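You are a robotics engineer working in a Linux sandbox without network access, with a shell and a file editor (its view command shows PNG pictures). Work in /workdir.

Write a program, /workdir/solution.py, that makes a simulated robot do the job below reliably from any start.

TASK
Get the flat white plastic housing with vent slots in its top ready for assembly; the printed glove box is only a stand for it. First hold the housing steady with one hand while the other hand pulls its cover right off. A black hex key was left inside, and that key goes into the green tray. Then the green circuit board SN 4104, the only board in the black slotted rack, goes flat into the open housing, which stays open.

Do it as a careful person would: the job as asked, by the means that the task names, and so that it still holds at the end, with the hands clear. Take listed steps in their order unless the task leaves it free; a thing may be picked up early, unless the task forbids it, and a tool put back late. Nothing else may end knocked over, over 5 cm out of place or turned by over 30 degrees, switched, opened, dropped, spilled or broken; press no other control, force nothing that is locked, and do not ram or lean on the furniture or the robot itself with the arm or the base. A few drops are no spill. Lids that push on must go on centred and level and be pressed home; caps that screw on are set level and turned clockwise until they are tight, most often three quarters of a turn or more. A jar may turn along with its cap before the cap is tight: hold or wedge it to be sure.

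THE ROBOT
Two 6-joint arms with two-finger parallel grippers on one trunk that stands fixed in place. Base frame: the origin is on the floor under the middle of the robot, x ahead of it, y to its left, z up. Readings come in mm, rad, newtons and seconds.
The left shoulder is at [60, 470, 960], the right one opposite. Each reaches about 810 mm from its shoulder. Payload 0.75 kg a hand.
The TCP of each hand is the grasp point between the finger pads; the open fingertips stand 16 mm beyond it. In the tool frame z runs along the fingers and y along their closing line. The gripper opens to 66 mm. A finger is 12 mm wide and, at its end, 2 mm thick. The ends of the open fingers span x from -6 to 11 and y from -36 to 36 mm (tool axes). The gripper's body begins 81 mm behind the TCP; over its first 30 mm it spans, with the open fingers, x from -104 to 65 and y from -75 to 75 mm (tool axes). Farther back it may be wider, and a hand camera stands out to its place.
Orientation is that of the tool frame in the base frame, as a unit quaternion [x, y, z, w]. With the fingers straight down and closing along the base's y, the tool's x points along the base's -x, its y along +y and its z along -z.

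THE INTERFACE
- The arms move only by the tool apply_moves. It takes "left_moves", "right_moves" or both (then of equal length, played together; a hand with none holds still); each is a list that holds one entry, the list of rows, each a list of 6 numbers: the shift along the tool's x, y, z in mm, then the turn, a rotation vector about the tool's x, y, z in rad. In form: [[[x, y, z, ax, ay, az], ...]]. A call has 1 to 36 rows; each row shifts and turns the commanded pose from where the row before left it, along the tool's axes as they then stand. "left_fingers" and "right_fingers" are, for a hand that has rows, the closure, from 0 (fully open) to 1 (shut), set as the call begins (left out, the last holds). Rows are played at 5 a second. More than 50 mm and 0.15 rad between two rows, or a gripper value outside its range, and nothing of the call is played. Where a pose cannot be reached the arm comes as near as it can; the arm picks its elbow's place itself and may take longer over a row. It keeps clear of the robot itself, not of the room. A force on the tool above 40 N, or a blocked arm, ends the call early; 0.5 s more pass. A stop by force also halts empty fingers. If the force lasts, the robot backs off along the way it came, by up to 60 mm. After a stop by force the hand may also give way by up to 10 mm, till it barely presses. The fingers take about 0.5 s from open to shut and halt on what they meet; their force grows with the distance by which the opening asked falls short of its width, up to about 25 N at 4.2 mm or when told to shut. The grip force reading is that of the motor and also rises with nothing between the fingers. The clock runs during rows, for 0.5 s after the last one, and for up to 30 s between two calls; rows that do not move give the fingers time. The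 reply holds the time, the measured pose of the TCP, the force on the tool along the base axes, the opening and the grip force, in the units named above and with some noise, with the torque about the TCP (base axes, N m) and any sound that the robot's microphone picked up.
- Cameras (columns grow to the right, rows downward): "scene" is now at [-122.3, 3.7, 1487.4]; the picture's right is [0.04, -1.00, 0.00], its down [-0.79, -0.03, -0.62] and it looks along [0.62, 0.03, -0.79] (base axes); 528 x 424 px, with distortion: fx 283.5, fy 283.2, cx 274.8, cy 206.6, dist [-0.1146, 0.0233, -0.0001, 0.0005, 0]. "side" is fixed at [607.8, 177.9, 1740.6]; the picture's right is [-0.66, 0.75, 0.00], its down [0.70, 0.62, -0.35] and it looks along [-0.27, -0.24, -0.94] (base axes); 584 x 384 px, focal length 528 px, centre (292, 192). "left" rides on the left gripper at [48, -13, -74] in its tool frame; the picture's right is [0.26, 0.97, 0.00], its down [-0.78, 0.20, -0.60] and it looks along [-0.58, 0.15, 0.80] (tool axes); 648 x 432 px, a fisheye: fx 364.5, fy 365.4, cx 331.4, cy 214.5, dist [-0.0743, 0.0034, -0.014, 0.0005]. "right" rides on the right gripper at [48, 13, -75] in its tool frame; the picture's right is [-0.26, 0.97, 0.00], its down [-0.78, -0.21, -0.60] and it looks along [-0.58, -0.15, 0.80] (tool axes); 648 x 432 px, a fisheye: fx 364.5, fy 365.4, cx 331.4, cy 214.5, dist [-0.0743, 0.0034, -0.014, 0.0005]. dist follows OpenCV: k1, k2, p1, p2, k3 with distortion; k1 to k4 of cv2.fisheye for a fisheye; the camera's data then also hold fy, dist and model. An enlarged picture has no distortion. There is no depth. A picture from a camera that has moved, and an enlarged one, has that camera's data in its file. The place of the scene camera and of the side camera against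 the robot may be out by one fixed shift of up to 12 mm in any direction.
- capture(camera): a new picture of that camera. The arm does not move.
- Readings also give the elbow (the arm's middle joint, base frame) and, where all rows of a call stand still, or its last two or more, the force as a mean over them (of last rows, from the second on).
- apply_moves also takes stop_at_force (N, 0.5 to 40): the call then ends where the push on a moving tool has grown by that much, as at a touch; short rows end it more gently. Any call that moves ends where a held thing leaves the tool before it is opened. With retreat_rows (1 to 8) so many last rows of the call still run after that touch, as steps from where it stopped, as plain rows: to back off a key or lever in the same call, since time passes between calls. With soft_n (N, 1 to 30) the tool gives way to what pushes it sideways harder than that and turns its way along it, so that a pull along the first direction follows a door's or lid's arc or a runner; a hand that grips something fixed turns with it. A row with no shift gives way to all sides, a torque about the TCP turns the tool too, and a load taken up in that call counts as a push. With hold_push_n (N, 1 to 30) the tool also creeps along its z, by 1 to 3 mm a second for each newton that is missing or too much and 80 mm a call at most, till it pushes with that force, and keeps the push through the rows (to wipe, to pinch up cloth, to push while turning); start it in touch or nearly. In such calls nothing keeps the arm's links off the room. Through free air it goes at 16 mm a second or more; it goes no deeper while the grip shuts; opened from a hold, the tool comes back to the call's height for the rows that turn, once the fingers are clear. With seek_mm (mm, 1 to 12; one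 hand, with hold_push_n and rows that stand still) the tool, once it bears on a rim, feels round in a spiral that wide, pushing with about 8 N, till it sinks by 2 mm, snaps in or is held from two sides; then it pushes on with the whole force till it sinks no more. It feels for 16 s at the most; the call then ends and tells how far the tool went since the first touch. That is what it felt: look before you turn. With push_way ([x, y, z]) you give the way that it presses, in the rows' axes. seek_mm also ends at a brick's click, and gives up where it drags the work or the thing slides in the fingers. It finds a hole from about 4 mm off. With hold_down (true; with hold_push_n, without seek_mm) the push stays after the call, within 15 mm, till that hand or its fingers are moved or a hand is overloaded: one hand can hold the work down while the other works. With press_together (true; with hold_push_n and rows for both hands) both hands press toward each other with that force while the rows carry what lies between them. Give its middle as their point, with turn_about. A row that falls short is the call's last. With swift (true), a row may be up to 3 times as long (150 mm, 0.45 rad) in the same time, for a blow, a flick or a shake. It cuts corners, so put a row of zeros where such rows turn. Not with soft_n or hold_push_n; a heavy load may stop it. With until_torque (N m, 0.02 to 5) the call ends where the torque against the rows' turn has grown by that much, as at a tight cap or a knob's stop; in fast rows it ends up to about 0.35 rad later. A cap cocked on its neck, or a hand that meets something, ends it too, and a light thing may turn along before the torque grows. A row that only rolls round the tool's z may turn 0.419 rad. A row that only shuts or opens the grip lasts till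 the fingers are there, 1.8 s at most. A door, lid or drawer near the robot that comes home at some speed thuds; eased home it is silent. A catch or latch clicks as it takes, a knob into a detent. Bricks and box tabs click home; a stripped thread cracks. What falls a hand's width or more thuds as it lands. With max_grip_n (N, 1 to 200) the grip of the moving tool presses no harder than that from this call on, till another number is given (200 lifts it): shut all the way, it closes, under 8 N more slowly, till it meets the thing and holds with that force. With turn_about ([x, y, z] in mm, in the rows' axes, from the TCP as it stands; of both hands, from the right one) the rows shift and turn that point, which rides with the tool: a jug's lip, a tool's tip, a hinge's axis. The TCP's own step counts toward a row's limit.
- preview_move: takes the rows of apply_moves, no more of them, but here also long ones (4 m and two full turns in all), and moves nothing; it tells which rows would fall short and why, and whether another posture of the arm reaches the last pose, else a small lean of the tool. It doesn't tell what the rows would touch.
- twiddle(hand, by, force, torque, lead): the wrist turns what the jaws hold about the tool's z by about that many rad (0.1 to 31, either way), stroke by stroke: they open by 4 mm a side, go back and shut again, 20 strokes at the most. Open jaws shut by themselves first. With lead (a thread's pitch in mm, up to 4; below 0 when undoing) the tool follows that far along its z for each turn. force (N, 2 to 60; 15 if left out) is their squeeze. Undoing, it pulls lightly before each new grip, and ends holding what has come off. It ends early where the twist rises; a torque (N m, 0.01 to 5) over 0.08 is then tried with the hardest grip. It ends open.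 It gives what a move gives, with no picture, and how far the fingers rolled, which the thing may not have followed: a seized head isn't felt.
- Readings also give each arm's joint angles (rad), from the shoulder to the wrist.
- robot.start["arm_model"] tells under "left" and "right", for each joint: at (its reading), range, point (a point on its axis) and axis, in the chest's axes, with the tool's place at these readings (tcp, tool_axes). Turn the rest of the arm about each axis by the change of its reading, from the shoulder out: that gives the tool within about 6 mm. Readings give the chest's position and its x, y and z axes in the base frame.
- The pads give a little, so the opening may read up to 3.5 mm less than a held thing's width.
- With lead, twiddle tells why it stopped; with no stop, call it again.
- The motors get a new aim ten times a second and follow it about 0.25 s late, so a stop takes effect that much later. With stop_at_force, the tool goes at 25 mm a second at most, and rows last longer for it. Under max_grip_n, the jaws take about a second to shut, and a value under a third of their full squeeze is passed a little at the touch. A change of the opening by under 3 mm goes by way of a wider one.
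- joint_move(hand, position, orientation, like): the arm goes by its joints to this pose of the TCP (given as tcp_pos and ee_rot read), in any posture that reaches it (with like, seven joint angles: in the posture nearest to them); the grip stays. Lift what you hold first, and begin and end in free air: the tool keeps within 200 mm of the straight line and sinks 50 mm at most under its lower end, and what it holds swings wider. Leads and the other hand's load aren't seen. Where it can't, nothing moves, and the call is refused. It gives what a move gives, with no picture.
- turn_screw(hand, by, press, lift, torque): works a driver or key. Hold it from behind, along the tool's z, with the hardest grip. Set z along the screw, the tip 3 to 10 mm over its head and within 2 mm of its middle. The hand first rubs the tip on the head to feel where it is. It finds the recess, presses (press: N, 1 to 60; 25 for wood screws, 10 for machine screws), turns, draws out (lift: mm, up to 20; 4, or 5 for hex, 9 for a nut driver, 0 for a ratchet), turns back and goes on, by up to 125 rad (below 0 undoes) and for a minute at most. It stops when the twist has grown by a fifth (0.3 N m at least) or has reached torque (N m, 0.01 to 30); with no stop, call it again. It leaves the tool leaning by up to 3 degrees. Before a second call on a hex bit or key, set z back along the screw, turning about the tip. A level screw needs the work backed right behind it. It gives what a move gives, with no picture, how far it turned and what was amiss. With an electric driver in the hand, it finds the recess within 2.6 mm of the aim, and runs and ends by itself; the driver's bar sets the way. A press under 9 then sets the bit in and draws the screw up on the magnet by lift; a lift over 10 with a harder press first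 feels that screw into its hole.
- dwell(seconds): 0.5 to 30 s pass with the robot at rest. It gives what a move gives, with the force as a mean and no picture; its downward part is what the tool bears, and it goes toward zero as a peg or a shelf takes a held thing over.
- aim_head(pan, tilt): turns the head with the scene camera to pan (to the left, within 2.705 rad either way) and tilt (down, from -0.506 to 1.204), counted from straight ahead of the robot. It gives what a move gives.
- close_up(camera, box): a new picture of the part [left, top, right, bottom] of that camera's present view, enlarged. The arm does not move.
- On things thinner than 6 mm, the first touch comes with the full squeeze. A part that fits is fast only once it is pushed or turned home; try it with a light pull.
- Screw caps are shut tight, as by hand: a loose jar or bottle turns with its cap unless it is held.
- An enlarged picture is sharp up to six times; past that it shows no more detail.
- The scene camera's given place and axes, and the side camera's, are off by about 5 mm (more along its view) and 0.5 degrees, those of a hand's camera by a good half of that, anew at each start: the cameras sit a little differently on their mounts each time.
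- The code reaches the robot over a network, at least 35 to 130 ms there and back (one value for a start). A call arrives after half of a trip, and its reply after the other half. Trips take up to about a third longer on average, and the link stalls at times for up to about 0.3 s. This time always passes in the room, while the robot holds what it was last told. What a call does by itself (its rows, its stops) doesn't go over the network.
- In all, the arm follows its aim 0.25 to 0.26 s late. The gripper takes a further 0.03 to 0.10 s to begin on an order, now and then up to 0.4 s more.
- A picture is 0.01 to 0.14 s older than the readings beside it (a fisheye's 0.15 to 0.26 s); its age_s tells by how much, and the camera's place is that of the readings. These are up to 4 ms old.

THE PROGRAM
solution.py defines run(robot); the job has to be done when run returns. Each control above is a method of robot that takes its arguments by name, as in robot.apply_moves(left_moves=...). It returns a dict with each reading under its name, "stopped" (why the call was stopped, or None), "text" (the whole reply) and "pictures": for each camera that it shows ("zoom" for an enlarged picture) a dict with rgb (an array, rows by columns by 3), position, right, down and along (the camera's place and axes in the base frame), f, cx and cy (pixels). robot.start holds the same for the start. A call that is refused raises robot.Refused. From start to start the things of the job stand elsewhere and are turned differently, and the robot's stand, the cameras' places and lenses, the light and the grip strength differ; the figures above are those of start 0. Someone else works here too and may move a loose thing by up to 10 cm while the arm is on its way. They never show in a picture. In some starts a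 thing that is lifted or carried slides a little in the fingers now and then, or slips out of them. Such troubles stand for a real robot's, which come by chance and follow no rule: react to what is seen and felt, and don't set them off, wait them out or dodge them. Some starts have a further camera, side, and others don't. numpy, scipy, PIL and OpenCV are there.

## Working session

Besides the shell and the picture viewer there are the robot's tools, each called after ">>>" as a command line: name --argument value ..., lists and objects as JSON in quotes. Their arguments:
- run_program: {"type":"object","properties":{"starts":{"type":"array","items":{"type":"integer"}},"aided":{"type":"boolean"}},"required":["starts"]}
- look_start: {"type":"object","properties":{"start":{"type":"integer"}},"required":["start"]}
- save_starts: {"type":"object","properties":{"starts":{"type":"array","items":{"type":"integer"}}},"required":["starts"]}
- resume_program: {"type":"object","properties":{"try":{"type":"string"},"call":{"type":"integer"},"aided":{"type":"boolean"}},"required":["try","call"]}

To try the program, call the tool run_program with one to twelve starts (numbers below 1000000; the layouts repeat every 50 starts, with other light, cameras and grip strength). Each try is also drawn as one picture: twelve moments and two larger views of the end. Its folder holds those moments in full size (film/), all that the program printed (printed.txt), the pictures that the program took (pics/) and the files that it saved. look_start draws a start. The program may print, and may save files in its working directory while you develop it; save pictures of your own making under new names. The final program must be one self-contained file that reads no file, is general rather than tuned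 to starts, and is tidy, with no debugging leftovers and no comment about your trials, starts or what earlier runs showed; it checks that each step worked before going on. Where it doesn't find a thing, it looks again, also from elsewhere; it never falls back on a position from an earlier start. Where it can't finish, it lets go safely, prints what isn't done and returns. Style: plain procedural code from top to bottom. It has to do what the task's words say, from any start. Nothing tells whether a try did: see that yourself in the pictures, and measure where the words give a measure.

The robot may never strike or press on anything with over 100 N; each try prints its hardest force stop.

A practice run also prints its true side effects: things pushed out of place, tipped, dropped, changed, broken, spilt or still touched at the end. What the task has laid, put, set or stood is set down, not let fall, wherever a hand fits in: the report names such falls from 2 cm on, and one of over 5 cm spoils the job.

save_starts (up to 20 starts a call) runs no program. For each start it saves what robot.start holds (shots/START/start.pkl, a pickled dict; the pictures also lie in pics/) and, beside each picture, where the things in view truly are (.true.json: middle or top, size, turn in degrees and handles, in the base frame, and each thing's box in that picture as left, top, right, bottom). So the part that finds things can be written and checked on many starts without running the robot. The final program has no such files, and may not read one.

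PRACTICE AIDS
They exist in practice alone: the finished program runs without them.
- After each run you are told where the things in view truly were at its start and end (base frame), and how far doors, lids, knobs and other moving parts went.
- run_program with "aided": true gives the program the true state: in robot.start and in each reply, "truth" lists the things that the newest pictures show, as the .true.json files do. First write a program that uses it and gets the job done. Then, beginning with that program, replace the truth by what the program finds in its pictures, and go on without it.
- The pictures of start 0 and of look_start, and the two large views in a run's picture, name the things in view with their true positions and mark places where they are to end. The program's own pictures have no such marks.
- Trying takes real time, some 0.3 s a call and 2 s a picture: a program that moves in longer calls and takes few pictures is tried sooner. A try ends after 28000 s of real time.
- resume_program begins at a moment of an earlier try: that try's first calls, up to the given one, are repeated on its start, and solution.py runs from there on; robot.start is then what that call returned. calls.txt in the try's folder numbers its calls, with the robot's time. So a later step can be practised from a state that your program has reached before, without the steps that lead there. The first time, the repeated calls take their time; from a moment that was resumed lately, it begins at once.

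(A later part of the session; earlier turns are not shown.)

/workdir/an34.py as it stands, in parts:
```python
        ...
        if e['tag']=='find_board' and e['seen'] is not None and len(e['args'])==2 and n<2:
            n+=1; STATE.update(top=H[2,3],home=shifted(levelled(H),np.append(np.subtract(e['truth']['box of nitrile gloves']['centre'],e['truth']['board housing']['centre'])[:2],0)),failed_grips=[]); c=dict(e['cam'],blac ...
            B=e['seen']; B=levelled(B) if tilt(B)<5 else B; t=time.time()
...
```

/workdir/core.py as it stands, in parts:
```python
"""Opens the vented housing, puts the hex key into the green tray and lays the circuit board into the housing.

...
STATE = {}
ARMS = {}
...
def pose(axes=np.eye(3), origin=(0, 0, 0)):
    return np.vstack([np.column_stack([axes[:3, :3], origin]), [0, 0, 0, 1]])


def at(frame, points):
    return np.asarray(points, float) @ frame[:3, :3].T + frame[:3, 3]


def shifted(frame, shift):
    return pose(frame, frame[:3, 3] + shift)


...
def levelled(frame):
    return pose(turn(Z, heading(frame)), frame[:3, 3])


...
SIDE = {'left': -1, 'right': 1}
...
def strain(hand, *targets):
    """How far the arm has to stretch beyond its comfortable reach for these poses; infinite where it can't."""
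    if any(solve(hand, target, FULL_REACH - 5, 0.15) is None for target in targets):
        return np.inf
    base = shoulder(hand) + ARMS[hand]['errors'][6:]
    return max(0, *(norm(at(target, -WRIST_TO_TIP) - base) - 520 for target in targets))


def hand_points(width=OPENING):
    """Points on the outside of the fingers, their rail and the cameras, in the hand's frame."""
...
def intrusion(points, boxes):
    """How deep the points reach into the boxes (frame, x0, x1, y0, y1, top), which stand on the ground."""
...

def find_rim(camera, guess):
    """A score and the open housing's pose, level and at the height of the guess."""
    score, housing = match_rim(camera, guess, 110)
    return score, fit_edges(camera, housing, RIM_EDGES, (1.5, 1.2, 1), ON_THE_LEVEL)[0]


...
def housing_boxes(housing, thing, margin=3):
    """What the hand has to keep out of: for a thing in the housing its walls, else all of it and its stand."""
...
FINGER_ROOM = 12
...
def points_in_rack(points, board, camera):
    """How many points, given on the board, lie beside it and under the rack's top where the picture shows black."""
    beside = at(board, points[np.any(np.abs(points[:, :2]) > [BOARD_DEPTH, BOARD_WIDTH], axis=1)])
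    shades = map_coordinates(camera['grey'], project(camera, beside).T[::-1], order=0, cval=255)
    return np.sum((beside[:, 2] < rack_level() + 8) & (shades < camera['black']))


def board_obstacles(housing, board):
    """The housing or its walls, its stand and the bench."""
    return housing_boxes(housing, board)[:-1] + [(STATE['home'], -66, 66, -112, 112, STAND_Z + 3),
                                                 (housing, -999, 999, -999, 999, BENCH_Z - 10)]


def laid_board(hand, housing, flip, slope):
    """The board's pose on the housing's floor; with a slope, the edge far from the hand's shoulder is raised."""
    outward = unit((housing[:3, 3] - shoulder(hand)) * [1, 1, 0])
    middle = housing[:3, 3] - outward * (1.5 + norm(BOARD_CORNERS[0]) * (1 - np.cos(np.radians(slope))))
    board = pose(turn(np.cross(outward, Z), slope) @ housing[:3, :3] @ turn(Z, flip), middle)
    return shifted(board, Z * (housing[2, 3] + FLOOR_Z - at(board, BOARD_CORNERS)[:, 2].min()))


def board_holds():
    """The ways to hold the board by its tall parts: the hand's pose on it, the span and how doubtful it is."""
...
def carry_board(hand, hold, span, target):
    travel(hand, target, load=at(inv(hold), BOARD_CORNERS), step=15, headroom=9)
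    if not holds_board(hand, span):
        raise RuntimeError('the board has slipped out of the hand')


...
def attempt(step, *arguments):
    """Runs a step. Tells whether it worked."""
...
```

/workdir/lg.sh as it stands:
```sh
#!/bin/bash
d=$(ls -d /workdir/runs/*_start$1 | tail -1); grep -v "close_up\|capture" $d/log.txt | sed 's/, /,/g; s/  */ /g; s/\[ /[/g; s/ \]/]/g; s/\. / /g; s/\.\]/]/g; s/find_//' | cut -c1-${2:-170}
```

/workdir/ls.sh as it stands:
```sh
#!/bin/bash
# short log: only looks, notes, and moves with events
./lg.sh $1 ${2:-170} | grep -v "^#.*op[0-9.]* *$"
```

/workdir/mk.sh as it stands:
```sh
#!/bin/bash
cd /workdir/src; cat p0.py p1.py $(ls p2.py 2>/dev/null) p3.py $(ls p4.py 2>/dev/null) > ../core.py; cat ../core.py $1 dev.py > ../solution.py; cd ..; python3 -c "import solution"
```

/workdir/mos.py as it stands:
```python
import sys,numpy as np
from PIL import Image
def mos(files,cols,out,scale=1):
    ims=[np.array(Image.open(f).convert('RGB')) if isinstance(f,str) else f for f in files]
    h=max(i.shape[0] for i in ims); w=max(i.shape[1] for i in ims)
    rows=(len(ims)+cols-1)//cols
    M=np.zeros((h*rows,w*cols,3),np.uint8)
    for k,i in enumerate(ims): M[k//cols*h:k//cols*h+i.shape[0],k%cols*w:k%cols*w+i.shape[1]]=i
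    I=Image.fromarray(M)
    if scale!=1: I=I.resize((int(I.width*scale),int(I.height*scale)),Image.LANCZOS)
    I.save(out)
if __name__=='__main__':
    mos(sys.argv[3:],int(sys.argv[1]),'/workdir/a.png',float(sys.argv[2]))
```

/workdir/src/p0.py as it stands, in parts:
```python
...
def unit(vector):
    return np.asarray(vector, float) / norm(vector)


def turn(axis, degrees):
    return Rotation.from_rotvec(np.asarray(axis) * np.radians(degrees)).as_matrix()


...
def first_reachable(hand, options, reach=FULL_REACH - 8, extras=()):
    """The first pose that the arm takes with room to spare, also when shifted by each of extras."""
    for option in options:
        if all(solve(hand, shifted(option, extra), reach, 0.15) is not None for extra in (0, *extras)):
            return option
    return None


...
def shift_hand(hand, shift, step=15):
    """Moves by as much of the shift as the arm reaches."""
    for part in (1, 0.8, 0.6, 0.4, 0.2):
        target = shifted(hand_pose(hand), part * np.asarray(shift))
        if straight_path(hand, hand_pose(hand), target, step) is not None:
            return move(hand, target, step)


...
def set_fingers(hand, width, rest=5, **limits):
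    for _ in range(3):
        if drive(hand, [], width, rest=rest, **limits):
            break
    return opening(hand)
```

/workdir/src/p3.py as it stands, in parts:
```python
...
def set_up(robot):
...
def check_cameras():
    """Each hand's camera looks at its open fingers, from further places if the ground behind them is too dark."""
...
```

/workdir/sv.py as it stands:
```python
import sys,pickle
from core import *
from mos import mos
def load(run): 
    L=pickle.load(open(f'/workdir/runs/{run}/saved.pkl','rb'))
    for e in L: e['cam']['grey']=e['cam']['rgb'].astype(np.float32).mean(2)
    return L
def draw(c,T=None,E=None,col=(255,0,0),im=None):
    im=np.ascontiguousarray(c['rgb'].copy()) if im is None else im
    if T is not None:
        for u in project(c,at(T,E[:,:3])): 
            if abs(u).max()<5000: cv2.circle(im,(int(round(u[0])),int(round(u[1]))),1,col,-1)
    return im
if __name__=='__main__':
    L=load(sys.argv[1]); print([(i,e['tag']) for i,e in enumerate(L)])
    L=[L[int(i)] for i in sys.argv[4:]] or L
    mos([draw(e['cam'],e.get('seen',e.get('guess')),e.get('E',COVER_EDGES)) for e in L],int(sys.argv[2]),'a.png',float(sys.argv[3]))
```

```bash
cd /workdir && cat > an35.py <<'E'
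from sv import *
import core
for h in SIDE: ARMS[h]=dict(errors=np.zeros(9),mount=pose(origin=[44.5,13*SIDE[h],-90]))
L=load(sys.argv[1]); e=L[int(sys.argv[2])]; H=[x for x in L[:int(sys.argv[2])] if x['tag']=='find_rim'][-1]['result'][1]
STATE.update(top=H[2,3],home=shifted(levelled(H),np.append(np.subtract(e['truth']['box of nitrile gloves']['centre'],e['truth']['board housing']['centre'])[:2],0)),failed_grips=[])
c=dict(e['cam'],black=0.55*np.percentile(e['cam']['grey'],75)); B=e['seen']; print(B.round(2),H[:3,3],STATE['home'][:3,3],e['truth']['circuit board'])
for hold,span,doubt in board_holds():
    for hand in SIDE:
        points = np.vstack([at(hold, hand_points(span + FINGER_ROOM)) + Z * rise for rise in (0, 25)])
        reach = strain(hand, B @ hold, B @ shifted(hold, Z * 30), shifted(B @ hold, Z * 110))
        if reach<np.inf:
            lay=min((5*s+(strain(hand,laid_board(hand,H,f,s)@hold,shifted(laid_board(hand,H,f,s)@hold,Z*40))/10)**2+1000*(intrusion(at(laid_board(hand,H,f,s)@hold,hand_points(span+2)),housing_boxes(H,H))>0),f,s) for f in (0,180) for s in range(0,19,3))
            print(hand,span,hold[:3,2].round(2),round(doubt),'reach',round(reach),'intr',[round(intrusion(at(B,points),[b])) for b in board_obstacles(H,B)],'rack',points_in_rack(points,B,c),'lay',np.round(lay))
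E
python3 an35.py 033_start12 35
```

```text
[[ 1.0000e+00 -0.0000e+00  0.0000e+00  5.1870e+02]
 [ 0.0000e+00  8.2000e-01  5.7000e-01 -5.3280e+01]
 [-0.0000e+00 -5.7000e-01  8.2000e-01  8.5796e+02]
 [ 0.0000e+00  0.0000e+00  0.0000e+00  1.0000e+00]] [501.87535839  75.55577956 911.11994472] [521.87535839 105.55577956 911.11994472] {'name': 'circuit board', 'centre': [521.0, -57.0, 843.0], 'size': [125.0, 110.0, 17.0], 'yaw': -90.0, 'tilt': 35, 'foot_top_z': [800.0, 885.0]}
left 23.0 [ 0.42  0.   -0.91] 4 reach 70 intr [31, 17, 0] rack 0 lay [20.  0.  0.]
left 23.0 [ 0.5   0.   -0.87] 6 reach 60 intr [35, 19, 0] rack 0 lay [10.  0.  0.]
left 26.5 [ 0.42  0.   -0.91] 26 reach 59 intr [26, 12, 0] rack 0 lay [11.  0.  0.]
left 26.5 [ 0.5   0.   -0.87] 28 reach 50 intr [28, 15, 0] rack 0 lay [4. 0. 0.]
left 26.5 [ 0.42 -0.   -0.91] 81 reach 63 intr [26, 14, 0] rack 0 lay [15.  0.  0.]
```

```bash
cd /workdir && cat > src/exp3.py <<'E'

DROPS=[-245,-110,-45,-145,-180]
_place=place_board
def place_board(hand, hold, span, flip, slope):
    if not DROPS: return _place(hand, hold, span, flip, slope)
    y=DROPS.pop(0); home=STATE['home']
    opts=[pose(turn(Z,f+a),home[:3,3]+[15,y,10+9*(s>0)])@pose(turn(unit([1,-1,0])*(1 if f==0 else -1),s))@hold for s in (0,8) for a in (0,15,-15) for f in (flip,180-flip)]
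    t=first_reachable(hand,opts)
    print('Trouble? DROP at',y,hand,t is not None)
    if t is not None: carry_board(hand,hold,span,t)
    set_fingers(hand,span+20); shift_hand(hand,Z*40)
    STATE['dropped']=True
    raise RuntimeError('dropped')
def run(robot):
    set_up(robot)
    check_cameras()
    for _ in range(2):
        done=attempt(open_housing)
        for hand in SIDE: attempt(let_go,hand)
        if done: break
    fails=0
    while fails<3:
        STATE['dropped']=False
        done=attempt(move_board)
        for hand in SIDE: attempt(let_go,hand)
        if done: print('Done',DROPS); return
        fails=0 if STATE['dropped'] else fails+1
        if STATE['dropped']: STATE['failed_grips']=[]
    print('Not done',DROPS)
E
./mk.sh exp3.py
```

```text
(no output)
```

>>> run_program --starts '[22,37,48,1,9,20]' --aided true

```text
start 22: the program ran to its end; ended at 530 s after 260 calls; force stops 0; side effects: board tipped; picture: runs/034_start22/film.png
truly, at the start (base frame, mm): board housing middle [440.0, 104.0, 880.0], turned -90.0 degrees; green pass tray top [452.0, 418.0, 804.0], turned -5.0 degrees; circuit board middle [458.0, -166.0, 868.0], turned -90.0 degrees; near housing well top [440.0, 104.0, 870.0], turned -90.0 degrees; housing cover middle [440.0, 104.0, 897.0], turned -90.0 degrees; box of nitrile gloves middle [440.0, 104.0, 833.0], turned -90.0 degrees; board rack middle [440.0, -166.0, 830.0], turned -90.0 degrees; parts tray middle [632.0, 134.0, 811.0], turned -90.0 degrees; pass tray middle [452.0, 418.0, 812.0], turned -5.0 degrees; radio module middle [632.0, 229.0, 819.0], turned -2.0 degrees; belt direction switch middle [628.0, 350.0, 886.0], turned to -25.0 degrees (shut -25.0, open 25.0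)
truly, at the end (base frame, mm): board housing middle [423.0, 92.0, 880.0], turned -89.0 degrees; hex key middle [424.0, 91.0, 872.0], turned -89.0 degrees; green pass tray top [452.0, 418.0, 804.0], turned -5.0 degrees; circuit board middle [479.0, -26.0, 855.0], turned 87.0 degrees; near housing well top [423.0, 92.0, 870.0], turned -89.0 degrees; housing cover middle [435.0, 675.0, 803.0], turned -75.0 degrees; pass tray middle [452.0, 418.0, 812.0], turned -5.0 degrees
truly, parts that move: belt direction switch turns from -25 (shut) to 25 (open) degrees: -25 at the start, -25 to -25 on the way, -25 at the end; belt stop button slides from 0 (shut) to 4 (open) mm: -0 at the start, -0 to -0 on the way, -0 at the end; shuttle switch turns from -25 (shut) to 25 (open) degrees: -25 at the start, -25 to -25 on the way, -25 at the end; belt start button slides from 0 (shut) to 4 (open) mm: -0 at the start, -0 to -0 on the way, -0 at the end; reset button slides from 0 (shut) to 4 (open) mm: -0 at the start, -0 to -0 on the way, -0 at the end; belt speed dial turns from 0 (shut) to 180 (open) degrees: 90 at the start, 90 to 90 on the way, 90 at the end; main switch turns from 0 (shut) to 90 (open) degrees: 90 at the start, 90 to 90 on the way, 90 at the end; firmware button slides from 0 (shut) to 4 (open) mm: -0 at the start, -0 to -0 on the way, -0 at the end
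Trouble? DROP at -245 right True
Trouble: dropped.
Trouble? DROP at -110 right True
Trouble: dropped.
Trouble: the board lies where no hand can grip it.
Not done [-45, -145, -180]

start 37: the program ran to its end; ended at 658 s after 357 calls; force stops 0; side effects: none; picture: runs/034_start37/film.png
truly, at the start (base frame, mm): board housing middle [310.0, 50.0, 880.0], turned -90.0 degrees; green pass tray top [327.0, 333.0, 804.0], turned -13.0 degrees; circuit board middle [329.0, -220.0, 868.0], turned -90.0 degrees; near housing well top [310.0, 50.0, 870.0], turned -90.0 degrees; housing cover middle [310.0, 50.0, 897.0], turned -90.0 degrees; box of nitrile gloves middle [310.0, 50.0, 833.0], turned -90.0 degrees; board rack middle [310.0, -220.0, 830.0], turned -90.0 degrees; belt direction switch middle [578.0, 350.0, 886.0], turned to -25.0 degrees (shut -25.0, open 25.0); pass tray middle [327.0, 333.0, 812.0], turned -13.0 degrees; radio module middle [502.0, 175.0, 819.0], turned -2.0 degrees; belt stop button middle [590.0, 410.0, 868.0], slid to -0.0 (shut 0.0, open 4.0); parts tray middle [502.0, 80.0, 811.0], turned -90.0 degrees; shuttle switch middle [653.0, 350.0, 886.0], turned to -25.0 degrees (shut -25.0, open 25.0); belt start button middle [590.0, 465.0, 868.0], slid to -0.0 (shut 0.0, open 4.0); reset button middle [662.0, 410.0, 868.0], slid to -0.0 (shut 0.0, open 4.0); main switch middle [595.0, 535.0, 874.0], turned to 90.0 degrees (shut 0.0, open 90.0)
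truly, at the end (base frame, mm): board housing middle [307.0, 51.0, 880.0], turned -89.0 degrees; green pass tray top [327.0, 333.0, 804.0], turned -13.0 degrees; circuit board middle [308.0, 50.0, 883.0], turned 92.0 degrees; near housing well top [307.0, 51.0, 870.0], turned -89.0 degrees; housing cover middle [370.0, 594.0, 803.0], turned -59.0 degrees; pass tray middle [327.0, 333.0, 812.0], turned -13.0 degrees
truly, parts that move: belt direction switch turns from -25 (shut) to 25 (open) degrees: -25 at the start, -25 to -25 on the way, -25 at the end; belt stop button slides from 0 (shut) to 4 (open) mm: -0 at the start, -0 to -0 on the way, -0 at the end; shuttle switch turns from -25 (shut) to 25 (open) degrees: -25 at the start, -25 to -25 on the way, -25 at the end; belt start button slides from 0 (shut) to 4 (open) mm: -0 at the start, -0 to -0 on the way, -0 at the end; reset button slides from 0 (shut) to 4 (open) mm: -0 at the start, -0 to -0 on the way, -0 at the end; main switch turns from 0 (shut) to 90 (open) degrees: 90 at the start, 90 to 90 on the way, 90 at the end; firmware button slides from 0 (shut) to 4 (open) mm: -0 at the start, -0 to -0 on the way, -0 at the end; belt speed dial turns from 0 (shut) to 180 (open) degrees: 90 at the start, 90 to 90 on the way, 90 at the end
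Trouble? DROP at -245 right True
Trouble: dropped.
Trouble? DROP at -110 right True
Trouble: dropped.
Trouble? DROP at -45 right True
Trouble: dropped.
Trouble? DROP at -145 left True
Trouble: dropped.
Trouble? DROP at -180 right True
Trouble: dropped.
Done []

start 48: the program ran to its end; ended at 786 s after 395 calls; force stops 0; side effects: none; picture: runs/034_start48/film.png
truly, at the start (base frame, mm): board housing middle [356.0, 100.0, 880.0], turned -90.0 degrees; green pass tray top [421.0, 375.0, 804.0], turned -83.0 degrees; circuit board middle [516.0, -194.0, 808.0], turned -98.0 degrees; near housing well top [356.0, 100.0, 870.0], turned -90.0 degrees; housing cover middle [356.0, 100.0, 897.0], turned -90.0 degrees; board rack middle [356.0, -170.0, 830.0], turned -90.0 degrees; box of nitrile gloves middle [356.0, 100.0, 833.0], turned -90.0 degrees; pass tray middle [421.0, 375.0, 812.0], turned -83.0 degrees; radio module middle [548.0, 225.0, 819.0], turned -2.0 degrees; parts tray middle [548.0, 130.0, 811.0], turned -90.0 degrees; belt direction switch middle [628.0, 400.0, 886.0], turned to -25.0 degrees (shut -25.0, open 25.0); belt stop button middle [640.0, 460.0, 868.0], slid to -0.0 (shut 0.0, open 4.0)
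truly, at the end (base frame, mm): board housing middle [353.0, 97.0, 880.0], turned -89.0 degrees; green pass tray top [421.0, 375.0, 804.0], turned -83.0 degrees; circuit board middle [351.0, 96.0, 883.0], turned 92.0 degrees; near housing well top [353.0, 97.0, 870.0], turned -89.0 degrees; housing cover middle [416.0, 612.0, 803.0], turned -60.0 degrees; pass tray middle [421.0, 375.0, 812.0], turned -83.0 degrees
truly, parts that move: belt direction switch turns from -25 (shut) to 25 (open) degrees: -25 at the start, -25 to -25 on the way, -25 at the end; belt stop button slides from 0 (shut) to 4 (open) mm: -0 at the start, -0 to -0 on the way, -0 at the end; shuttle switch turns from -25 (shut) to 25 (open) degrees: -25 at the start, -25 to -25 on the way, -25 at the end; belt start button slides from 0 (shut) to 4 (open) mm: -0 at the start, -0 to -0 on the way, -0 at the end; reset button slides from 0 (shut) to 4 (open) mm: -0 at the start, -0 to -0 on the way, -0 at the end; firmware button slides from 0 (shut) to 4 (open) mm: -0 at the start, -0 to -0 on the way, -0 at the end; main switch turns from 0 (shut) to 90 (open) degrees: 90 at the start, 90 to 90 on the way, 90 at the end; emergency stop button slides from 0 (shut) to 8 (open) mm: 0 at the start, 0 to 0 on the way, 0 at the end
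Trouble? DROP at -245 right True
Trouble: dropped.
Trouble: the right hand has lost what it held.
Trouble? DROP at -110 right True
Trouble: dropped.
Trouble? DROP at -45 right True
Trouble: the right hand has lost what it held.
Trouble? DROP at -145 right True
Trouble: dropped.
Trouble? DROP at -180 right True
Trouble: dropped.
Done []

start 1: the program ran to its end; ended at 407 s after 227 calls; force stops 0; side effects: board was dropped, not set down; picture: runs/034_start1/film.png
truly, at the start (base frame, mm): board housing middle [490.0, 113.0, 880.0], turned -90.0 degrees; green pass tray top [462.0, 392.0, 804.0], turned -137.0 degrees; circuit board middle [509.0, -157.0, 868.0], turned -90.0 degrees; near housing well top [490.0, 113.0, 870.0], turned -90.0 degrees; housing cover middle [490.0, 113.0, 897.0], turned -90.0 degrees; board rack middle [490.0, -157.0, 830.0], turned -90.0 degrees; box of nitrile gloves middle [490.0, 113.0, 833.0], turned -90.0 degrees; pass tray middle [462.0, 392.0, 812.0], turned -137.0 degrees
truly, at the end (base frame, mm): board housing middle [468.0, 83.0, 880.0], turned -89.0 degrees; hex key middle [468.0, 83.0, 872.0], turned -89.0 degrees; green pass tray top [462.0, 392.0, 804.0], turned -137.0 degrees; circuit board middle [506.0, -154.0, 841.0], turned -90.0 degrees; near housing well top [468.0, 83.0, 870.0], turned -89.0 degrees; housing cover middle [485.0, 667.0, 803.0], turned -75.0 degrees; pass tray middle [462.0, 392.0, 812.0], turned -137.0 degrees
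truly, parts that move: belt direction switch turns from -25 (shut) to 25 (open) degrees: -25 at the start, -25 to -25 on the way, -25 at the end; belt stop button slides from 0 (shut) to 4 (open) mm: -0 at the start, -0 to -0 on the way, -0 at the end; shuttle switch turns from -25 (shut) to 25 (open) degrees: -25 at the start, -25 to -25 on the way, -25 at the end; belt start button slides from 0 (shut) to 4 (open) mm: -0 at the start, -0 to -0 on the way, -0 at the end; reset button slides from 0 (shut) to 4 (open) mm: -0 at the start, -0 to -0 on the way, -0 at the end; belt speed dial turns from 0 (shut) to 180 (open) degrees: 90 at the start, 90 to 90 on the way, 90 at the end; main switch turns from 0 (shut) to 90 (open) degrees: 90 at the start, 90 to 90 on the way, 90 at the end; firmware button slides from 0 (shut) to 4 (open) mm: -0 at the start, -0 to -0 on the way, -0 at the end
Trouble? DROP at -245 right True
Trouble: dropped.
Not done [-110, -45, -145, -180]

start 9: the program ran to its end; ended at 469 s after 251 calls; force stops 0; side effects: board tipped; board was dropped, not set down; picture: runs/034_start9/film.png
truly, at the start (base frame, mm): board housing middle [390.0, 42.0, 880.0], turned -90.0 degrees; green pass tray top [328.0, 276.0, 804.0], turned 176.0 degrees; circuit board middle [408.0, -228.0, 868.0], turned -90.0 degrees; near housing well top [390.0, 42.0, 870.0], turned -90.0 degrees; housing cover middle [390.0, 42.0, 897.0], turned -90.0 degrees; board rack middle [390.0, -228.0, 830.0], turned -90.0 degrees; box of nitrile gloves middle [390.0, 42.0, 833.0], turned -90.0 degrees; pass tray middle [328.0, 276.0, 812.0], turned 176.0 degrees; belt direction switch middle [578.0, 400.0, 886.0], turned to -25.0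 degrees (shut -25.0, open 25.0); firmware button middle [585.0, -295.0, 833.0], slid to -0.0 (shut 0.0, open 4.0); radio module middle [582.0, 167.0, 819.0], turned -2.0 degrees; parts tray middle [582.0, 72.0, 811.0], turned -90.0 degrees; belt stop button middle [590.0, 460.0, 868.0], slid to -0.0 (shut 0.0, open 4.0); shuttle switch middle [653.0, 400.0, 886.0], turned to -25.0 degrees (shut -25.0, open 25.0); belt start button middle [590.0, 515.0, 868.0], slid to -0.0 (shut 0.0, open 4.0); reset button middle [662.0, 460.0, 868.0], slid to -0.0 (shut 0.0, open 4.0)
truly, at the end (base frame, mm): board housing middle [389.0, 41.0, 880.0], turned -90.0 degrees; hex key middle [389.0, 41.0, 872.0], turned -90.0 degrees; green pass tray top [328.0, 276.0, 804.0], turned 176.0 degrees; circuit board middle [409.0, -90.0, 855.0], turned 91.0 degrees; near housing well top [389.0, 41.0, 870.0], turned -90.0 degrees; housing cover middle [380.0, 504.0, 803.0], turned -60.0 degrees; pass tray middle [328.0, 276.0, 812.0], turned 176.0 degrees; main switch middle [595.0, 585.0, 874.0], turned to 90.0 degrees (shut 0.0, open 90.0); belt start button middle [590.0, 515.0, 868.0], slid to -0.0 (shut 0.0, open 4.0)
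truly, parts that move: belt direction switch turns from -25 (shut) to 25 (open) degrees: -25 at the start, -25 to -25 on the way, -25 at the end; firmware button slides from 0 (shut) to 4 (open) mm: -0 at the start, -0 to -0 on the way, -0 at the end; belt stop button slides from 0 (shut) to 4 (open) mm: -0 at the start, -0 to -0 on the way, -0 at the end; shuttle switch turns from -25 (shut) to 25 (open) degrees: -25 at the start, -25 to -25 on the way, -25 at the end; belt start button slides from 0 (shut) to 4 (open) mm: -0 at the start, -0 to -0 on the way, -0 at the end; reset button slides from 0 (shut) to 4 (open) mm: -0 at the start, -0 to -0 on the way, -0 at the end; main switch turns from 0 (shut) to 90 (open) degrees: 90 at the start, 90 to 90 on the way, 90 at the end; kitchen scale tare button slides from 0 (shut) to 2 (open) mm: -0 at the start, -0 to -0 on the way, -0 at the end
Trouble? DROP at -245 right True
Trouble: dropped.
Trouble? DROP at -110 right True
Trouble: dropped.
Trouble: the right hand is held up on its way.
Trouble: the board lies where no hand can grip it.
Trouble: the board lies where no hand can grip it.
Not done [-45, -145, -180]

start 20: the program ran to its end; ended at 678 s after 311 calls; force stops 0; side effects: board tipped; board rack was pushed out of place; picture: runs/034_start20/film.png
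truly, at the start (base frame, mm): board housing middle [440.0, 81.0, 880.0], turned -90.0 degrees; green pass tray top [447.0, 316.0, 804.0], turned 147.0 degrees; circuit board middle [459.0, -189.0, 868.0], turned -90.0 degrees; near housing well top [440.0, 81.0, 870.0], turned -90.0 degrees; housing cover middle [440.0, 81.0, 897.0], turned -90.0 degrees; board rack middle [440.0, -189.0, 830.0], turned -90.0 degrees; box of nitrile gloves middle [440.0, 81.0, 833.0], turned -90.0 degrees; pass tray middle [447.0, 316.0, 812.0], turned 147.0 degrees; belt direction switch middle [628.0, 350.0, 886.0], turned to -25.0 degrees (shut -25.0, open 25.0); radio module middle [632.0, 206.0, 819.0], turned -2.0 degrees; belt stop button middle [640.0, 410.0, 868.0], slid to -0.0 (shut 0.0, open 4.0); parts tray middle [632.0, 111.0, 811.0], turned -90.0 degrees; shuttle switch middle [703.0, 350.0, 886.0], turned to -25.0 degrees (shut -25.0, open 25.0); belt start button middle [640.0, 465.0, 868.0], slid to -0.0 (shut 0.0, open 4.0); reset button middle [712.0, 410.0, 868.0], slid to -0.0 (shut 0.0, open 4.0); firmware button middle [635.0, -345.0, 833.0], slid to -0.0 (shut 0.0, open 4.0)
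truly, at the end (base frame, mm): board housing middle [422.0, 67.0, 880.0], turned -90.0 degrees; hex key middle [422.0, 64.0, 872.0], turned -90.0 degrees; green pass tray top [447.0, 316.0, 804.0], turned 147.0 degrees; circuit board middle [443.0, -40.0, 861.0], turned 90.0 degrees; near housing well top [422.0, 67.0, 870.0], turned -90.0 degrees; housing cover middle [439.0, 588.0, 803.0], turned -74.0 degrees
truly, parts that move: belt direction switch turns from -25 (shut) to 25 (open) degrees: -25 at the start, -25 to -25 on the way, -25 at the end; belt stop button slides from 0 (shut) to 4 (open) mm: -0 at the start, -0 to -0 on the way, -0 at the end; shuttle switch turns from -25 (shut) to 25 (open) degrees: -25 at the start, -25 to -25 on the way, -25 at the end; belt start button slides from 0 (shut) to 4 (open) mm: -0 at the start, -0 to -0 on the way, -0 at the end; reset button slides from 0 (shut) to 4 (open) mm: -0 at the start, -0 to -0 on the way, -0 at the end; firmware button slides from 0 (shut) to 4 (open) mm: -0 at the start, -0 to -0 on the way, -0 at the end; belt speed dial turns from 0 (shut) to 180 (open) degrees: 90 at the start, 90 to 90 on the way, 90 at the end; main switch turns from 0 (shut) to 90 (open) degrees: 90 at the start, 90 to 90 on the way, 90 at the end
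Trouble? DROP at -245 right True
Trouble: dropped.
Trouble? DROP at -110 right True
Trouble: dropped.
Trouble: the right hand is held up on its way.
Trouble: the right hand is held up on its way.
Not done [-45, -145, -180]
```

```bash
cd /workdir && for s in 22 1 9 20; do echo "#### $s"; ./ls.sh $s 150 | sed -n '/== move_board/,$p' | grep -v " rim\|calibrate\|== \|board None (0.[123]" | sed 's/array//' | head -36; done
```

```text
#### 22
 15 board [455.2 -156.8 870] h0.1 t0.9 (0.78,0.97,1) 
 = plan_board ('right',([0 , 0.7,-0.7]),35.5,0,3,57)
 17 board [456.4 -161.4 866] h0.2 t0.8 (0.86,1.0,1) 
 = plan_board ('right',([0 , 0.7,-0.7]),35.5,0,3,58)
 18 board [456.1 -160.8 866.3] h0.2 t0.6 (0.82,0.75,1) 
#131 208s r n4 [476 -149 883] lag[0.9 0.5 0] d457 F10 op35.1 B[457,-166,880]/-90/0 
#132 210s r n4 [473 -149 920] lag[2.6 0.2 0.9] d463 F10 op35.1 B[455,-166,918]/-90/1 
Trouble? DROP at -245 right True
#133 211s r n2 [469 -124 918] lag[2.3 1 1.6] d473 F19 op35.1 B[451,-142,916]/-90/1 
#134 212s r n0 [470 -124 918] lag[1.7 0.5 1.5] d473 F12 op55.0 B[449,-167,841]/-90/26 
Trouble: dropped.
 21 board [458.2 -158.4 831.9] h-1.7 t25.9 (0.67,0.8,2) 
 = plan_board ('right',([-0 ,-0.6,-0.8]),35.5,180,0,87)
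 23 board [447.1 -157.9 840.5] h-0.1 t26.5 (0.9,0.9,1) 
 = plan_board ('right',([0 , 0.6,-0.8]),35.5,0,3,81)
 24 board [446.6 -158.3 840.1] h-0.0 t26.2 (0.9,0.87,1) 
#164 281s rP n5 [469 -150 860] lag[-1.7 -0.2 -8.8] d429 F23 op48.6 B[450,-165,841]/-90/26 
#166 284s r n3 [468 -158 880] lag[0.8 -0.4 -1.9] d424 F20 op48.2 R[441,-164,830]/-90/0 
 27 board [460.6 -157.1 827.9] h-2.1 t24.4 (0.7,0.82,5) 
 = plan_board ('right',([-0 ,-0.5,-0.9]),35.5,180,0,121)
 29 board [448 -156 839.8] h-0.2 t26.6 (0.91,0.89,1) 
 = plan_board ('right',([-0 ,-0.5,-0.9]),35.5,180,0,116)
 30 board [448.1 -156 840.1] h-0.2 t26.5 (0.87,0.77,1) 
#194 355s r n4 [467 -146 859] lag[1.9 -0.1 1.8] d547 F10 op35.1 B[449,-165,851]/-90/26 
#195 357s r n7 [466 -146 921] lag[0.5 0.2 0.5] d563 F11 op35.1 B[449,-165,913]/-90/26 
Trouble? DROP at -110 right True
#196 358s r n3 [466 -147 951] lag[0.7 0.8 1.6] d573 F33 op35.1 B[448,-165,940]/-90/28 
#198 369s r n45 [430 -13 921] lag[0.1 0.2 -1.2] d532 F5 op35.1 B[455,-4,915]/91/3 
#200 371s r n0 [430 -12 923] lag[0.4 -0.4 -3.9] d531 F20 op55.2 B[468,-50,849]/90/43 
Trouble: dropped.
 33 board [464.2 -39.6 854.2] h171.9 t29.8 (0.61,0.42,5) 
 = plan_board ('right',([-0.1, 0 ,-1]),23.0,180,18,154)
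 35 board [462.3 -39 849] h-179.7 t43.2 (0.82,0.88,3) 
 36 board [461.6 -37 849.6] h-179.4 t43.4 (0.79,0.8,2) 
 = plan_board ('right',([-0.1, 0 ,-1]),23.0,180,15,157)
 37 board [461.6 -36.7 849.9] h-179.3 t43.4 (0.79,0.83,1) 
#### 1
 15 board [515.5 -155.1 869.2] h0.4 t0.6 (0.79,0.99,1) 
 = plan_board ('right',([0 , 0.7,-0.7]),35.5,0,9,110)
 17 board [514.5 -154.5 868.1] h-0.2 t0.5 (0.85,0.97,1) 
 = plan_board ('right',([0 , 0.7,-0.7]),35.5,0,6,102)
 18 board [515 -153.8 867.4] h-0.3 t0.6 (0.84,0.76,1) 
#132 213s r n4 [537 -140 885] lag[-0.3 -0.3 0.5] d501 F9 op35.0 B[509,-156,880]/-91/0 
#133 214s r n4 [536 -140 919] lag[0.3 0.3 1] d507 F10 op35.0 B[509,-156,914]/-91/0 
Trouble? DROP at -245 right True
#134 216s r n2 [530 -116 918] lag[1 -0.4 1.3] d515 F21 op34.7 B[503,-132,911]/-90/2 
#135 217s r n0 [530 -115 917] lag[1.2 -1.5 1.4] d515 F8 op55.0 B[503,-157,841]/-90/26 
Trouble: dropped.
 21 board [503.3 -151.3 851.2] h1.3 t27.6 (0.71,0.87,4) 
 = plan_board ('right',([0 , 0.6,-0.8]),35.5,0,9,119)
 23 board [511.6 -151 842.4] h-0.4 t26.8 (0.91,0.87,1) 
 = plan_board ('right',([0 , 0.6,-0.8]),35.5,0,12,129)
 24 board [510.5 -151.6 841.4] h-0.8 t26.5 (0.89,0.83,1) 
#163 277s rP n4 [534 -143 862] lag[-2.6 -1 -9.5] d476 F21 op48.5 R[491,-155,830]/-90/0 
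#164 278s r n0 [534 -142 862] lag[-2.8 -1.4 -9.6] d476 F20 op48.5 B[505,-156,841]/-90/26 
 27 board [497.4 -149.6 856.3] h-0.4 t24.9 (0.72,0.88,3) 
 = plan_board ('right',([0 , 0.6,-0.8]),35.5,0,9,143)
 29 board [512.4 -149.7 842.2] h-0.2 t26.5 (0.92,0.88,1) 
 = plan_board ('right',([0 , 0.6,-0.8]),35.5,0,12,153)
 30 board [511.5 -149.9 841.6] h-0.4 t26.4 (0.9,0.83,1) 
 33 board [497.8 -148.8 856.6] h0.0 t24.8 (0.71,0.88,3) 
 = plan_board ('right',([0 , 0.6,-0.8]),35.5,0,9,167)
 35 board [512.7 -148.8 841.9] h-0.1 t26.4 (0.92,0.88,1) 
 = plan_board ('right',([0 , 0.6,-0.8]),35.5,0,12,178)
 36 board [512 -148.9 841] h-0.6 t26.3 (0.9,0.82,1) 
#223 396s rP n5 [535 -142 862] lag[-2.1 0.5 -9.8] d477 F21 op48.5 B[505,-154,841]/-90/26 
#225 399s r n3 [536 -151 882] lag[-1.7 1.1 -1.8] d475 F20 op48.3 R[493,-154,830]/-90/0 
Not done [-110,-45,-145,-180]
real time 564.5980587005615
#### 9
 15 board [406.7 -230.8 872.9] h0.2 t0.1 (0.81,0.99,1) 
 = plan_board ('right',([0 , 0.6,-0.8]),35.5,0,0,25)
 17 board [410.3 -229.3 872] h0.3 t0.7 (0.89,0.99,1) 
 = plan_board ('right',([0 , 0.6,-0.8]),35.5,0,0,26)
 18 board [410.7 -228.6 872.8] h0.4 t0.6 (0.83,0.79,1) 
#130 213s r n4 [433 -213 887] lag[-0.9 -0.8 1.5] d409 F11 op35.1 B[409,-226,879]/-90/0 
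#131 214s r n4 [432 -213 926] lag[0.3 -0 0.9] d419 F10 op35.1 B[409,-226,918]/-90/0 
Trouble? DROP at -245 right True
#132 216s r n2 [424 -193 924] lag[2.1 0.5 1.5] d420 F14 op35.1 B[401,-206,916]/-90/1 
#133 217s r n0 [424 -192 925] lag[1.5 -0.6 0.7] d421 F12 op56.2 B[401,-231,839]/-90/24 
Trouble: dropped.
 21 board [391.3 -228.3 855.7] h-0.5 t23.3 (0.73,0.82,2) 
 = plan_board ('right',([0 , 0.6,-0.8]),35.5,0,0,36)
 23 board [403.7 -229.4 842.8] h0.2 t23.6 (0.9,0.82,1) 
 = plan_board ('right',([0 , 0.6,-0.8]),35.5,0,0,36)
 24 board [403.5 -228.8 843.4] h0.1 t24.0 (0.91,0.9,1) 
#168 282s r n0 [428 -218 863] lag[-3.7 -2.4 -9.4] d372 F22 op48.6 B[402,-229,839]/-90/24 
 27 board [391.4 -226.3 856.8] h-0.4 t23.4 (0.73,0.82,2) 
 = plan_board ('right',([-0.4, 0 ,-0.9]),23.0,180,3,55)
 29 board [404 -227.4 842.4] h0.3 t24.2 (0.91,0.96,1) 
 = plan_board ('right',([-0.4, 0 ,-0.9]),23.0,180,3,56)
 30 board [404.3 -227.4 842.6] h0.1 t24.2 (0.92,0.84,1) 
#194 336s r n0 [433 -216 851] lag[0.7 -1.3 -0] d506 F13 op25.0 R[391,-226,830]/-90/0 
#195 337s r n4 [435 -215 863] lag[-1.9 -1.5 -0.3] d508 F12 op25.0 B[404,-227,851]/-90/24 
#196 340s r n7 [435 -214 928] lag[0.7 -1.2 -0.6] d521 F8 op25.0 B[404,-226,916]/-90/24 
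Trouble? DROP at -110 right True
#197 341s r n2 [433 -213 958] lag[1.6 -0.4 -0.5] d527 F8 op25.0 B[402,-225,946]/-90/25 
#198 348s r n32 [375 -81 927] lag[0.3 -0.2 -1.1] d476 F5 op25.0 B[402,-69,919]/90/1 
#199 349s r n1 [374 -81 925] lag[0.1 0.1 -0] d476 F4 op25.0 B[402,-69,917]/90/1 
#200 351s r n0 [374 -81 924] lag[0.3 -0.1 0.5] d476 F5 op42.9 B[408,-108,846]/90/40 
Trouble: dropped.
 33 board [373.6 -104.5 891.7] h171.2 t21.8 (0.61,0.46,3) 
 = plan_board ('right',([-0 ,-0.4,-0.9]),35.5,180,0,19)
 35 board [408.7 -104.1 851.9] h-179.0 t39.6 (0.77,0.82,2) 
 36 board [408.4 -103.6 850.8] h-179.2 t39.5 (0.82,0.83,1) 
 = plan_board ('right',([-0 ,-0.3,-1]),35.5,180,0,45)
#### 20
 15 board [472.8 -191.4 867.4] h0.1 t0.4 (0.78,0.96,1) 
 = plan_board ('right',([0 , 0.7,-0.7]),35.5,0,0,40)
 17 board [476.3 -186.3 868.9] h-0.2 t0.7 (0.86,0.98,1) 
 = plan_board ('right',([0 , 0.7,-0.7]),35.5,0,0,40)
 18 board [475.6 -186.2 869] h-0.4 t0.6 (0.83,0.76,1) 
#128 206s r n0 [496 -173 874] lag[0.6 -0.6 -0.7] d446 F7 op35.0 B[456,-188,868]/-90/0 
#129 208s r n4 [495 -173 885] lag[1 -0.5 1.7] d447 F10 op35.0 B[456,-188,879]/-90/0 
#130 209s r n4 [493 -172 922] lag[1.4 -0.4 -0.3] d454 F10 op35.0 B[455,-188,916]/-90/0 
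Trouble? DROP at -245 right True
#131 210s r n2 [489 -150 918] lag[0.7 1 1.9] d461 F15 op35.0 B[452,-165,913]/-90/1 
#132 212s r n0 [490 -150 918] lag[-0.1 1 1.8] d462 F11 op54.8 B[451,-189,841]/-90/26 
Trouble: dropped.
 21 board [453.6 -184.6 856.7] h1.2 t27.3 (0.7,0.81,4) 
 = plan_board ('right',([0 , 0.6,-0.8]),35.5,0,0,56)
 23 board [470.9 -183.2 844] h-0.0 t26.5 (0.91,0.89,1) 
 = plan_board ('right',([0 , 0.6,-0.8]),35.5,0,0,61)
 24 board [470.2 -182.8 843.5] h-0.5 t26.5 (0.9,0.88,1) 
 27 board [461.7 -186.2 848] h0.6 t26.6 (0.73,0.8,5) 
 = plan_board ('right',([0 , 0.6,-0.8]),35.5,0,0,80)
 29 board [472.6 -182.2 844] h0.0 t26.6 (0.91,0.88,1) 
 = plan_board ('right',([0 , 0.6,-0.8]),35.5,0,0,86)
 30 board [471.2 -182.1 842.7] h-0.3 t26.6 (0.9,0.87,1) 
#192 342s rP n4 [494 -175 863] lag[-2.3 0.5 -9.3] d420 F21 op48.4 B[453,-187,841]/-90/26 R[441,-187,830]/-90/0 
 33 board [458.4 -182.9 852.9] h1.0 t27.1 (0.71,0.8,5) 
 = plan_board ('right',([-0.4, 0 ,-0.9]),23.0,180,3,100)
 35 board [471.9 -177.9 843.8] h0.1 t26.7 (0.92,0.93,1) 
 = plan_board ('right',([-0.4, 0 ,-0.9]),23.0,180,3,106)
 36 board [472.1 -178 844.7] h0.1 t26.8 (0.9,0.82,1) 
#218 406s r n0 [503 -168 854] lag[-1 -0.8 -0.6] d561 F14 op25.3 B[453,-185,841]/-89/26 
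#219 408s r n4 [503 -167 866] lag[-0.4 -0.7 0.1] d562 F9 op25.3 B[454,-185,853]/-89/27 
#220 410s r n6 [504 -167 920] lag[-0.5 -0 1.1] d572 F9 op25.3 B[455,-184,908]/-89/27 
Trouble? DROP at -110 right True
#221 412s r n3 [504 -167 957] lag[0.4 -0.1 -1.1] d581 F8 op25.3 B[456,-184,944]/-89/27 
#222 419s r n35 [439 -39 920] lag[0.3 0.8 -0.6] d529 F5 op25.3 B[454,-30,917]/90/1 
#224 422s r n0 [439 -38 920] lag[0.2 -0 -1.3] d529 F12 op43.1 H[421,59,880]/-90/0 B[438,-68,846]/90/39 K[421,56,872]/-90/0 
Trouble: dropped.
```

```bash
cd /workdir && for s in 22 9 20; do echo "#### $s"; ./lg.sh $s 150 | sed -n '/DROP at -110/,$p' | sed -n '/== pick_board/,$p' | grep -v " rim\|calibrate\|== \|board None (0.[123]" | sed 's/array//' | head -24; done
```

```text
#### 22
#222 450s r n3 [430 -74 902] lag[2.1 -0.4 2] d450 F18 op66.2 
 37 board [461.6 -36.7 849.9] h-179.3 t43.4 (0.79,0.83,1) 
#224 452s r n0 [430 -72 903] lag[1.7 -2.4 1.2] d450 F15 op35.4 
#225 453s r n1 [432 -83 884] lag[0.3 -1.2 -1.3] d442 F8 op35.4 
#226 454s r n1 [433 -77 879] lag[-1.1 0.5 -5] d445 F20 op34.7 H[422,80,880]/-89/0 B[469,-44,848]/89/42 R[442,-159,830]/-91/0 K[422,80,872]/-90/0 
#227 455s r n1 [436 -67 879] lag[-4.3 -1.2 -13.6] d448 F23 op33.9 H[423,89,880]/-89/0 B[473,-36,849]/88/44 R[443,-149,830]/-92/0 K[423,88,872]/-89/0 
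#228 457s r n4 [432 -65 965] lag[3.8 -2 -0] d469 F10 op35.0 
#229 461s r n17 [231 -560 1119] lag[-1.1 0.1 1.4] d425 F15 op35.0 
 40 board [473.7 -23.1 848] h177.5 t43.4 (0.67,0.87,5) 
 = plan_board ('right',([-0.1, 0 ,-1]),23.0,180,18,258)
#239 490s r n24 [307 10 987] lag[0.8 -0.9 2.1] d586 F34 op66.2 
#241 494s r n15 [438 -95 967] lag[-0.1 -0.5 -3] d457 F21 op66.2 
#242 495s r n1 [438 -95 946] lag[0.3 0.3 0.5] d451 F8 op66.2 
 42 board [465.8 -23.1 849.3] h179.0 t43.8 (0.81,0.78,2) 
 = plan_board ('right',([-0.1, 0 ,-1]),23.0,180,18,258)
#244 511s r n3 [433 -61 901] lag[2.1 0.7 3.1] d457 F17 op66.2 
 43 board [466.2 -22.6 849.5] h179.2 t43.8 (0.79,0.81,1) 
#246 513s r n0 [435 -60 902] lag[0.7 -0 2.4] d457 F18 op34.8 
#247 514s r n1 [437 -68 882] lag[-0.8 -1.2 -0.5] d449 F5 op34.8 
#248 515s r n1 [438 -61 879] lag[-1.9 -0.2 -5.4] d452 F20 op34.8 H[423,91,880]/-89/0 B[475,-31,852]/88/47 R[443,-141,830]/-92/0 K[424,90,872]/-89/0 
#249 516s r n1 [441 -51 878] lag[-5.3 -2.1 -13.3] d458 F24 op34.0 B[479,-26,855]/87/53 R[446,-131,830]/-93/0 
#250 518s r n4 [438 -48 966] lag[3 -2.7 -0.8] d479 F11 op35.2 
#251 522s r n17 [231 -560 1118] lag[-0.7 -0.2 2.3] d424 F15 op35.2 
 46 board [529.2 -25.7 796.7] h101.4 t14.8 (0.51,0.41,3) 
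#### 9
#220 413s r n2 [427 -204 1007] lag[-0.3 0.4 -1.7] d400 F9 op66.0 
#221 415s r n5 [388 -141 980] lag[0.1 1 -3.2] d391 F15 op66.0 
#222 416s r n3 [388 -140 919] lag[-0.1 -0.5 -3] d376 F6 op66.0 
 37 board [408.7 -103.5 852.1] h-179.1 t40.3 (0.76,0.73,1) 
#224 418s r n0 [387 -140 918] lag[1 -0.8 -1.8] d376 F5 op48.1 
#225 420s r n2 [389 -158 896] lag[-0.1 0.1 0.8] d366 F5 op48.1 
#226 421s r n1 [387 -149 888] lag[2.1 -0.8 0.1] d366 F13 op48.1 
#227 422s r n1 [388 -141 879] lag[0.7 -1.2 -0.4] d369 F14 op48.1 B[408,-101,849]/90/43 R[392,-216,830]/-90/0 
#228 423s r n1 [392 -133 876] lag[-3.1 -1.3 -6.8] d373 F18 op48.1 B[409,-96,851]/90/47 R[394,-207,830]/-90/0 
#229 424s r n3 [398 -125 876] lag[-9.3 -1.6 -16.1] d378 F27 op48.1 B[410,-91,854]/91/52 R[396,-198,830]/-89/0 
#230 426s r n3 [398 -124 877] lag[-9.6 -1.8 -16.2] d378 F22 op47.9 
#231 427s r n3 [398 -124 877] lag[-9.5 -1.8 -16.2] d377 F23 op47.9 
Trouble: the right hand is held up on its way.
#232 429s r n5 [395 -121 985] lag[3 -3.5 -1.3] d398 F9 op48.1 
#233 435s r n26 [230 -559 1118] lag[0.1 -0.5 2.3] d416 F8 op48.1 
 40 board [473.5 -100 781.8] h155.7 t23.6 (0.56,0.4,2) 
Trouble: the board lies where no hand can grip it.
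 43 board [472.9 -99.9 783] h156.2 t22.6 (0.56,0.43,2) 
Trouble: the board lies where no hand can grip it.
Not done [-45,-145,-180]
real time 695.5450024604797
#### 20
#244 485s r n2 [471 -151 972] lag[1.9 -0.5 -0.7] d436 F10 op66.0 
#245 487s r n4 [437 -95 970] lag[0.9 0 -0.3] d427 F17 op66.0 
#246 488s r n3 [437 -95 912] lag[-0.2 0.8 -1.5] d413 F6 op66.0 
 43 board [457.9 -59.3 849.6] h-179.9 t39.5 (0.77,0.74,1) 
#248 490s r n0 [437 -95 910] lag[0.1 0.6 -0.3] d414 F5 op48.2 
#249 491s r n2 [437 -104 886] lag[0.9 -0.6 -0.2] d406 F7 op48.2 
#250 492s r n1 [438 -99 876] lag[-0.8 1.6 0.2] d408 F14 op48.2 H[422,62,880]/-90/0 B[438,-62,848]/90/41 R[443,-179,830]/-90/0 K[422,59,872]/-90/0 
#251 493s r n1 [440 -90 874] lag[-2.9 0.9 -6.6] d412 F17 op48.2 H[422,65,880]/-90/0 B[439,-56,850]/90/45 R[443,-170,830]/-90/0 K[422,62,872]/-90/0 
#252 495s r n3 [443 -82 874] lag[-6.3 -0.4 -15.7] d415 F24 op48.2 H[422,67,880]/-90/0 B[441,-51,853]/90/50 R[445,-160,830]/-90/0 K[422,64,872]/-90/0 
#253 496s r n3 [445 -81 874] lag[-7.8 -1 -15.7] d416 F24 op48.2 
#254 497s r n3 [445 -81 874] lag[-7.9 -1.1 -15.7] d416 F22 op48.2 
Trouble: the right hand is held up on its way.
#255 499s r n5 [440 -77 975] lag[4.6 -4.2 -0.6] d435 F8 op48.2 
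#256 506s r n29 [230 -560 1117] lag[0.6 -0 2.8] d409 F12 op48.2 
 46 board [474 -51.7 837.8] h176.5 t36.6 (0.59,0.4,3) 
 = plan_board ('right',([0.5, 0 ,-0.9]),26.5,0,12,167)
#266 537s r n26 [398 12 968] lag[2.4 0.5 7.3] d563 F24 op65.8 
#268 546s r n34 [482 -99 952] lag[1.7 2.4 8.3] d555 F22 op65.8 
#269 547s r n1 [483 -96 929] lag[0.7 0.1 1.3] d547 F6 op65.8 
 48 board [458 -39.1 860.6] h-179.6 t50.8 (0.74,0.85,3) 
#271 558s r n2 [483 -96 963] lag[0.2 -0.5 -3.2] d556 F9 op65.8 
#272 559s r n6 [469 -131 967] lag[-1.4 0.4 1.8] d551 F4 op65.8 
#273 560s r n1 [468 -131 953] lag[0.4 0.2 0.3] d548 F7 op65.8 
 49 board [458.4 -39.6 862] h-179.7 t50.6 (0.79,0.79,1) 
```

```bash
cd /workdir && python3 -c "
from sv import *
ims=[]
for r,idx in (('034_start22',(33,36,37)),('034_start9',(33,36,39)),('034_start20',(-12,-3,-1))):
    L=load(r)
    ims+=[cv2.resize(L[i]['cam']['rgb'],(400,340)) for i in idx]
mos(ims,3,'a.png',1.0)
"
```

```text
(no output)
```

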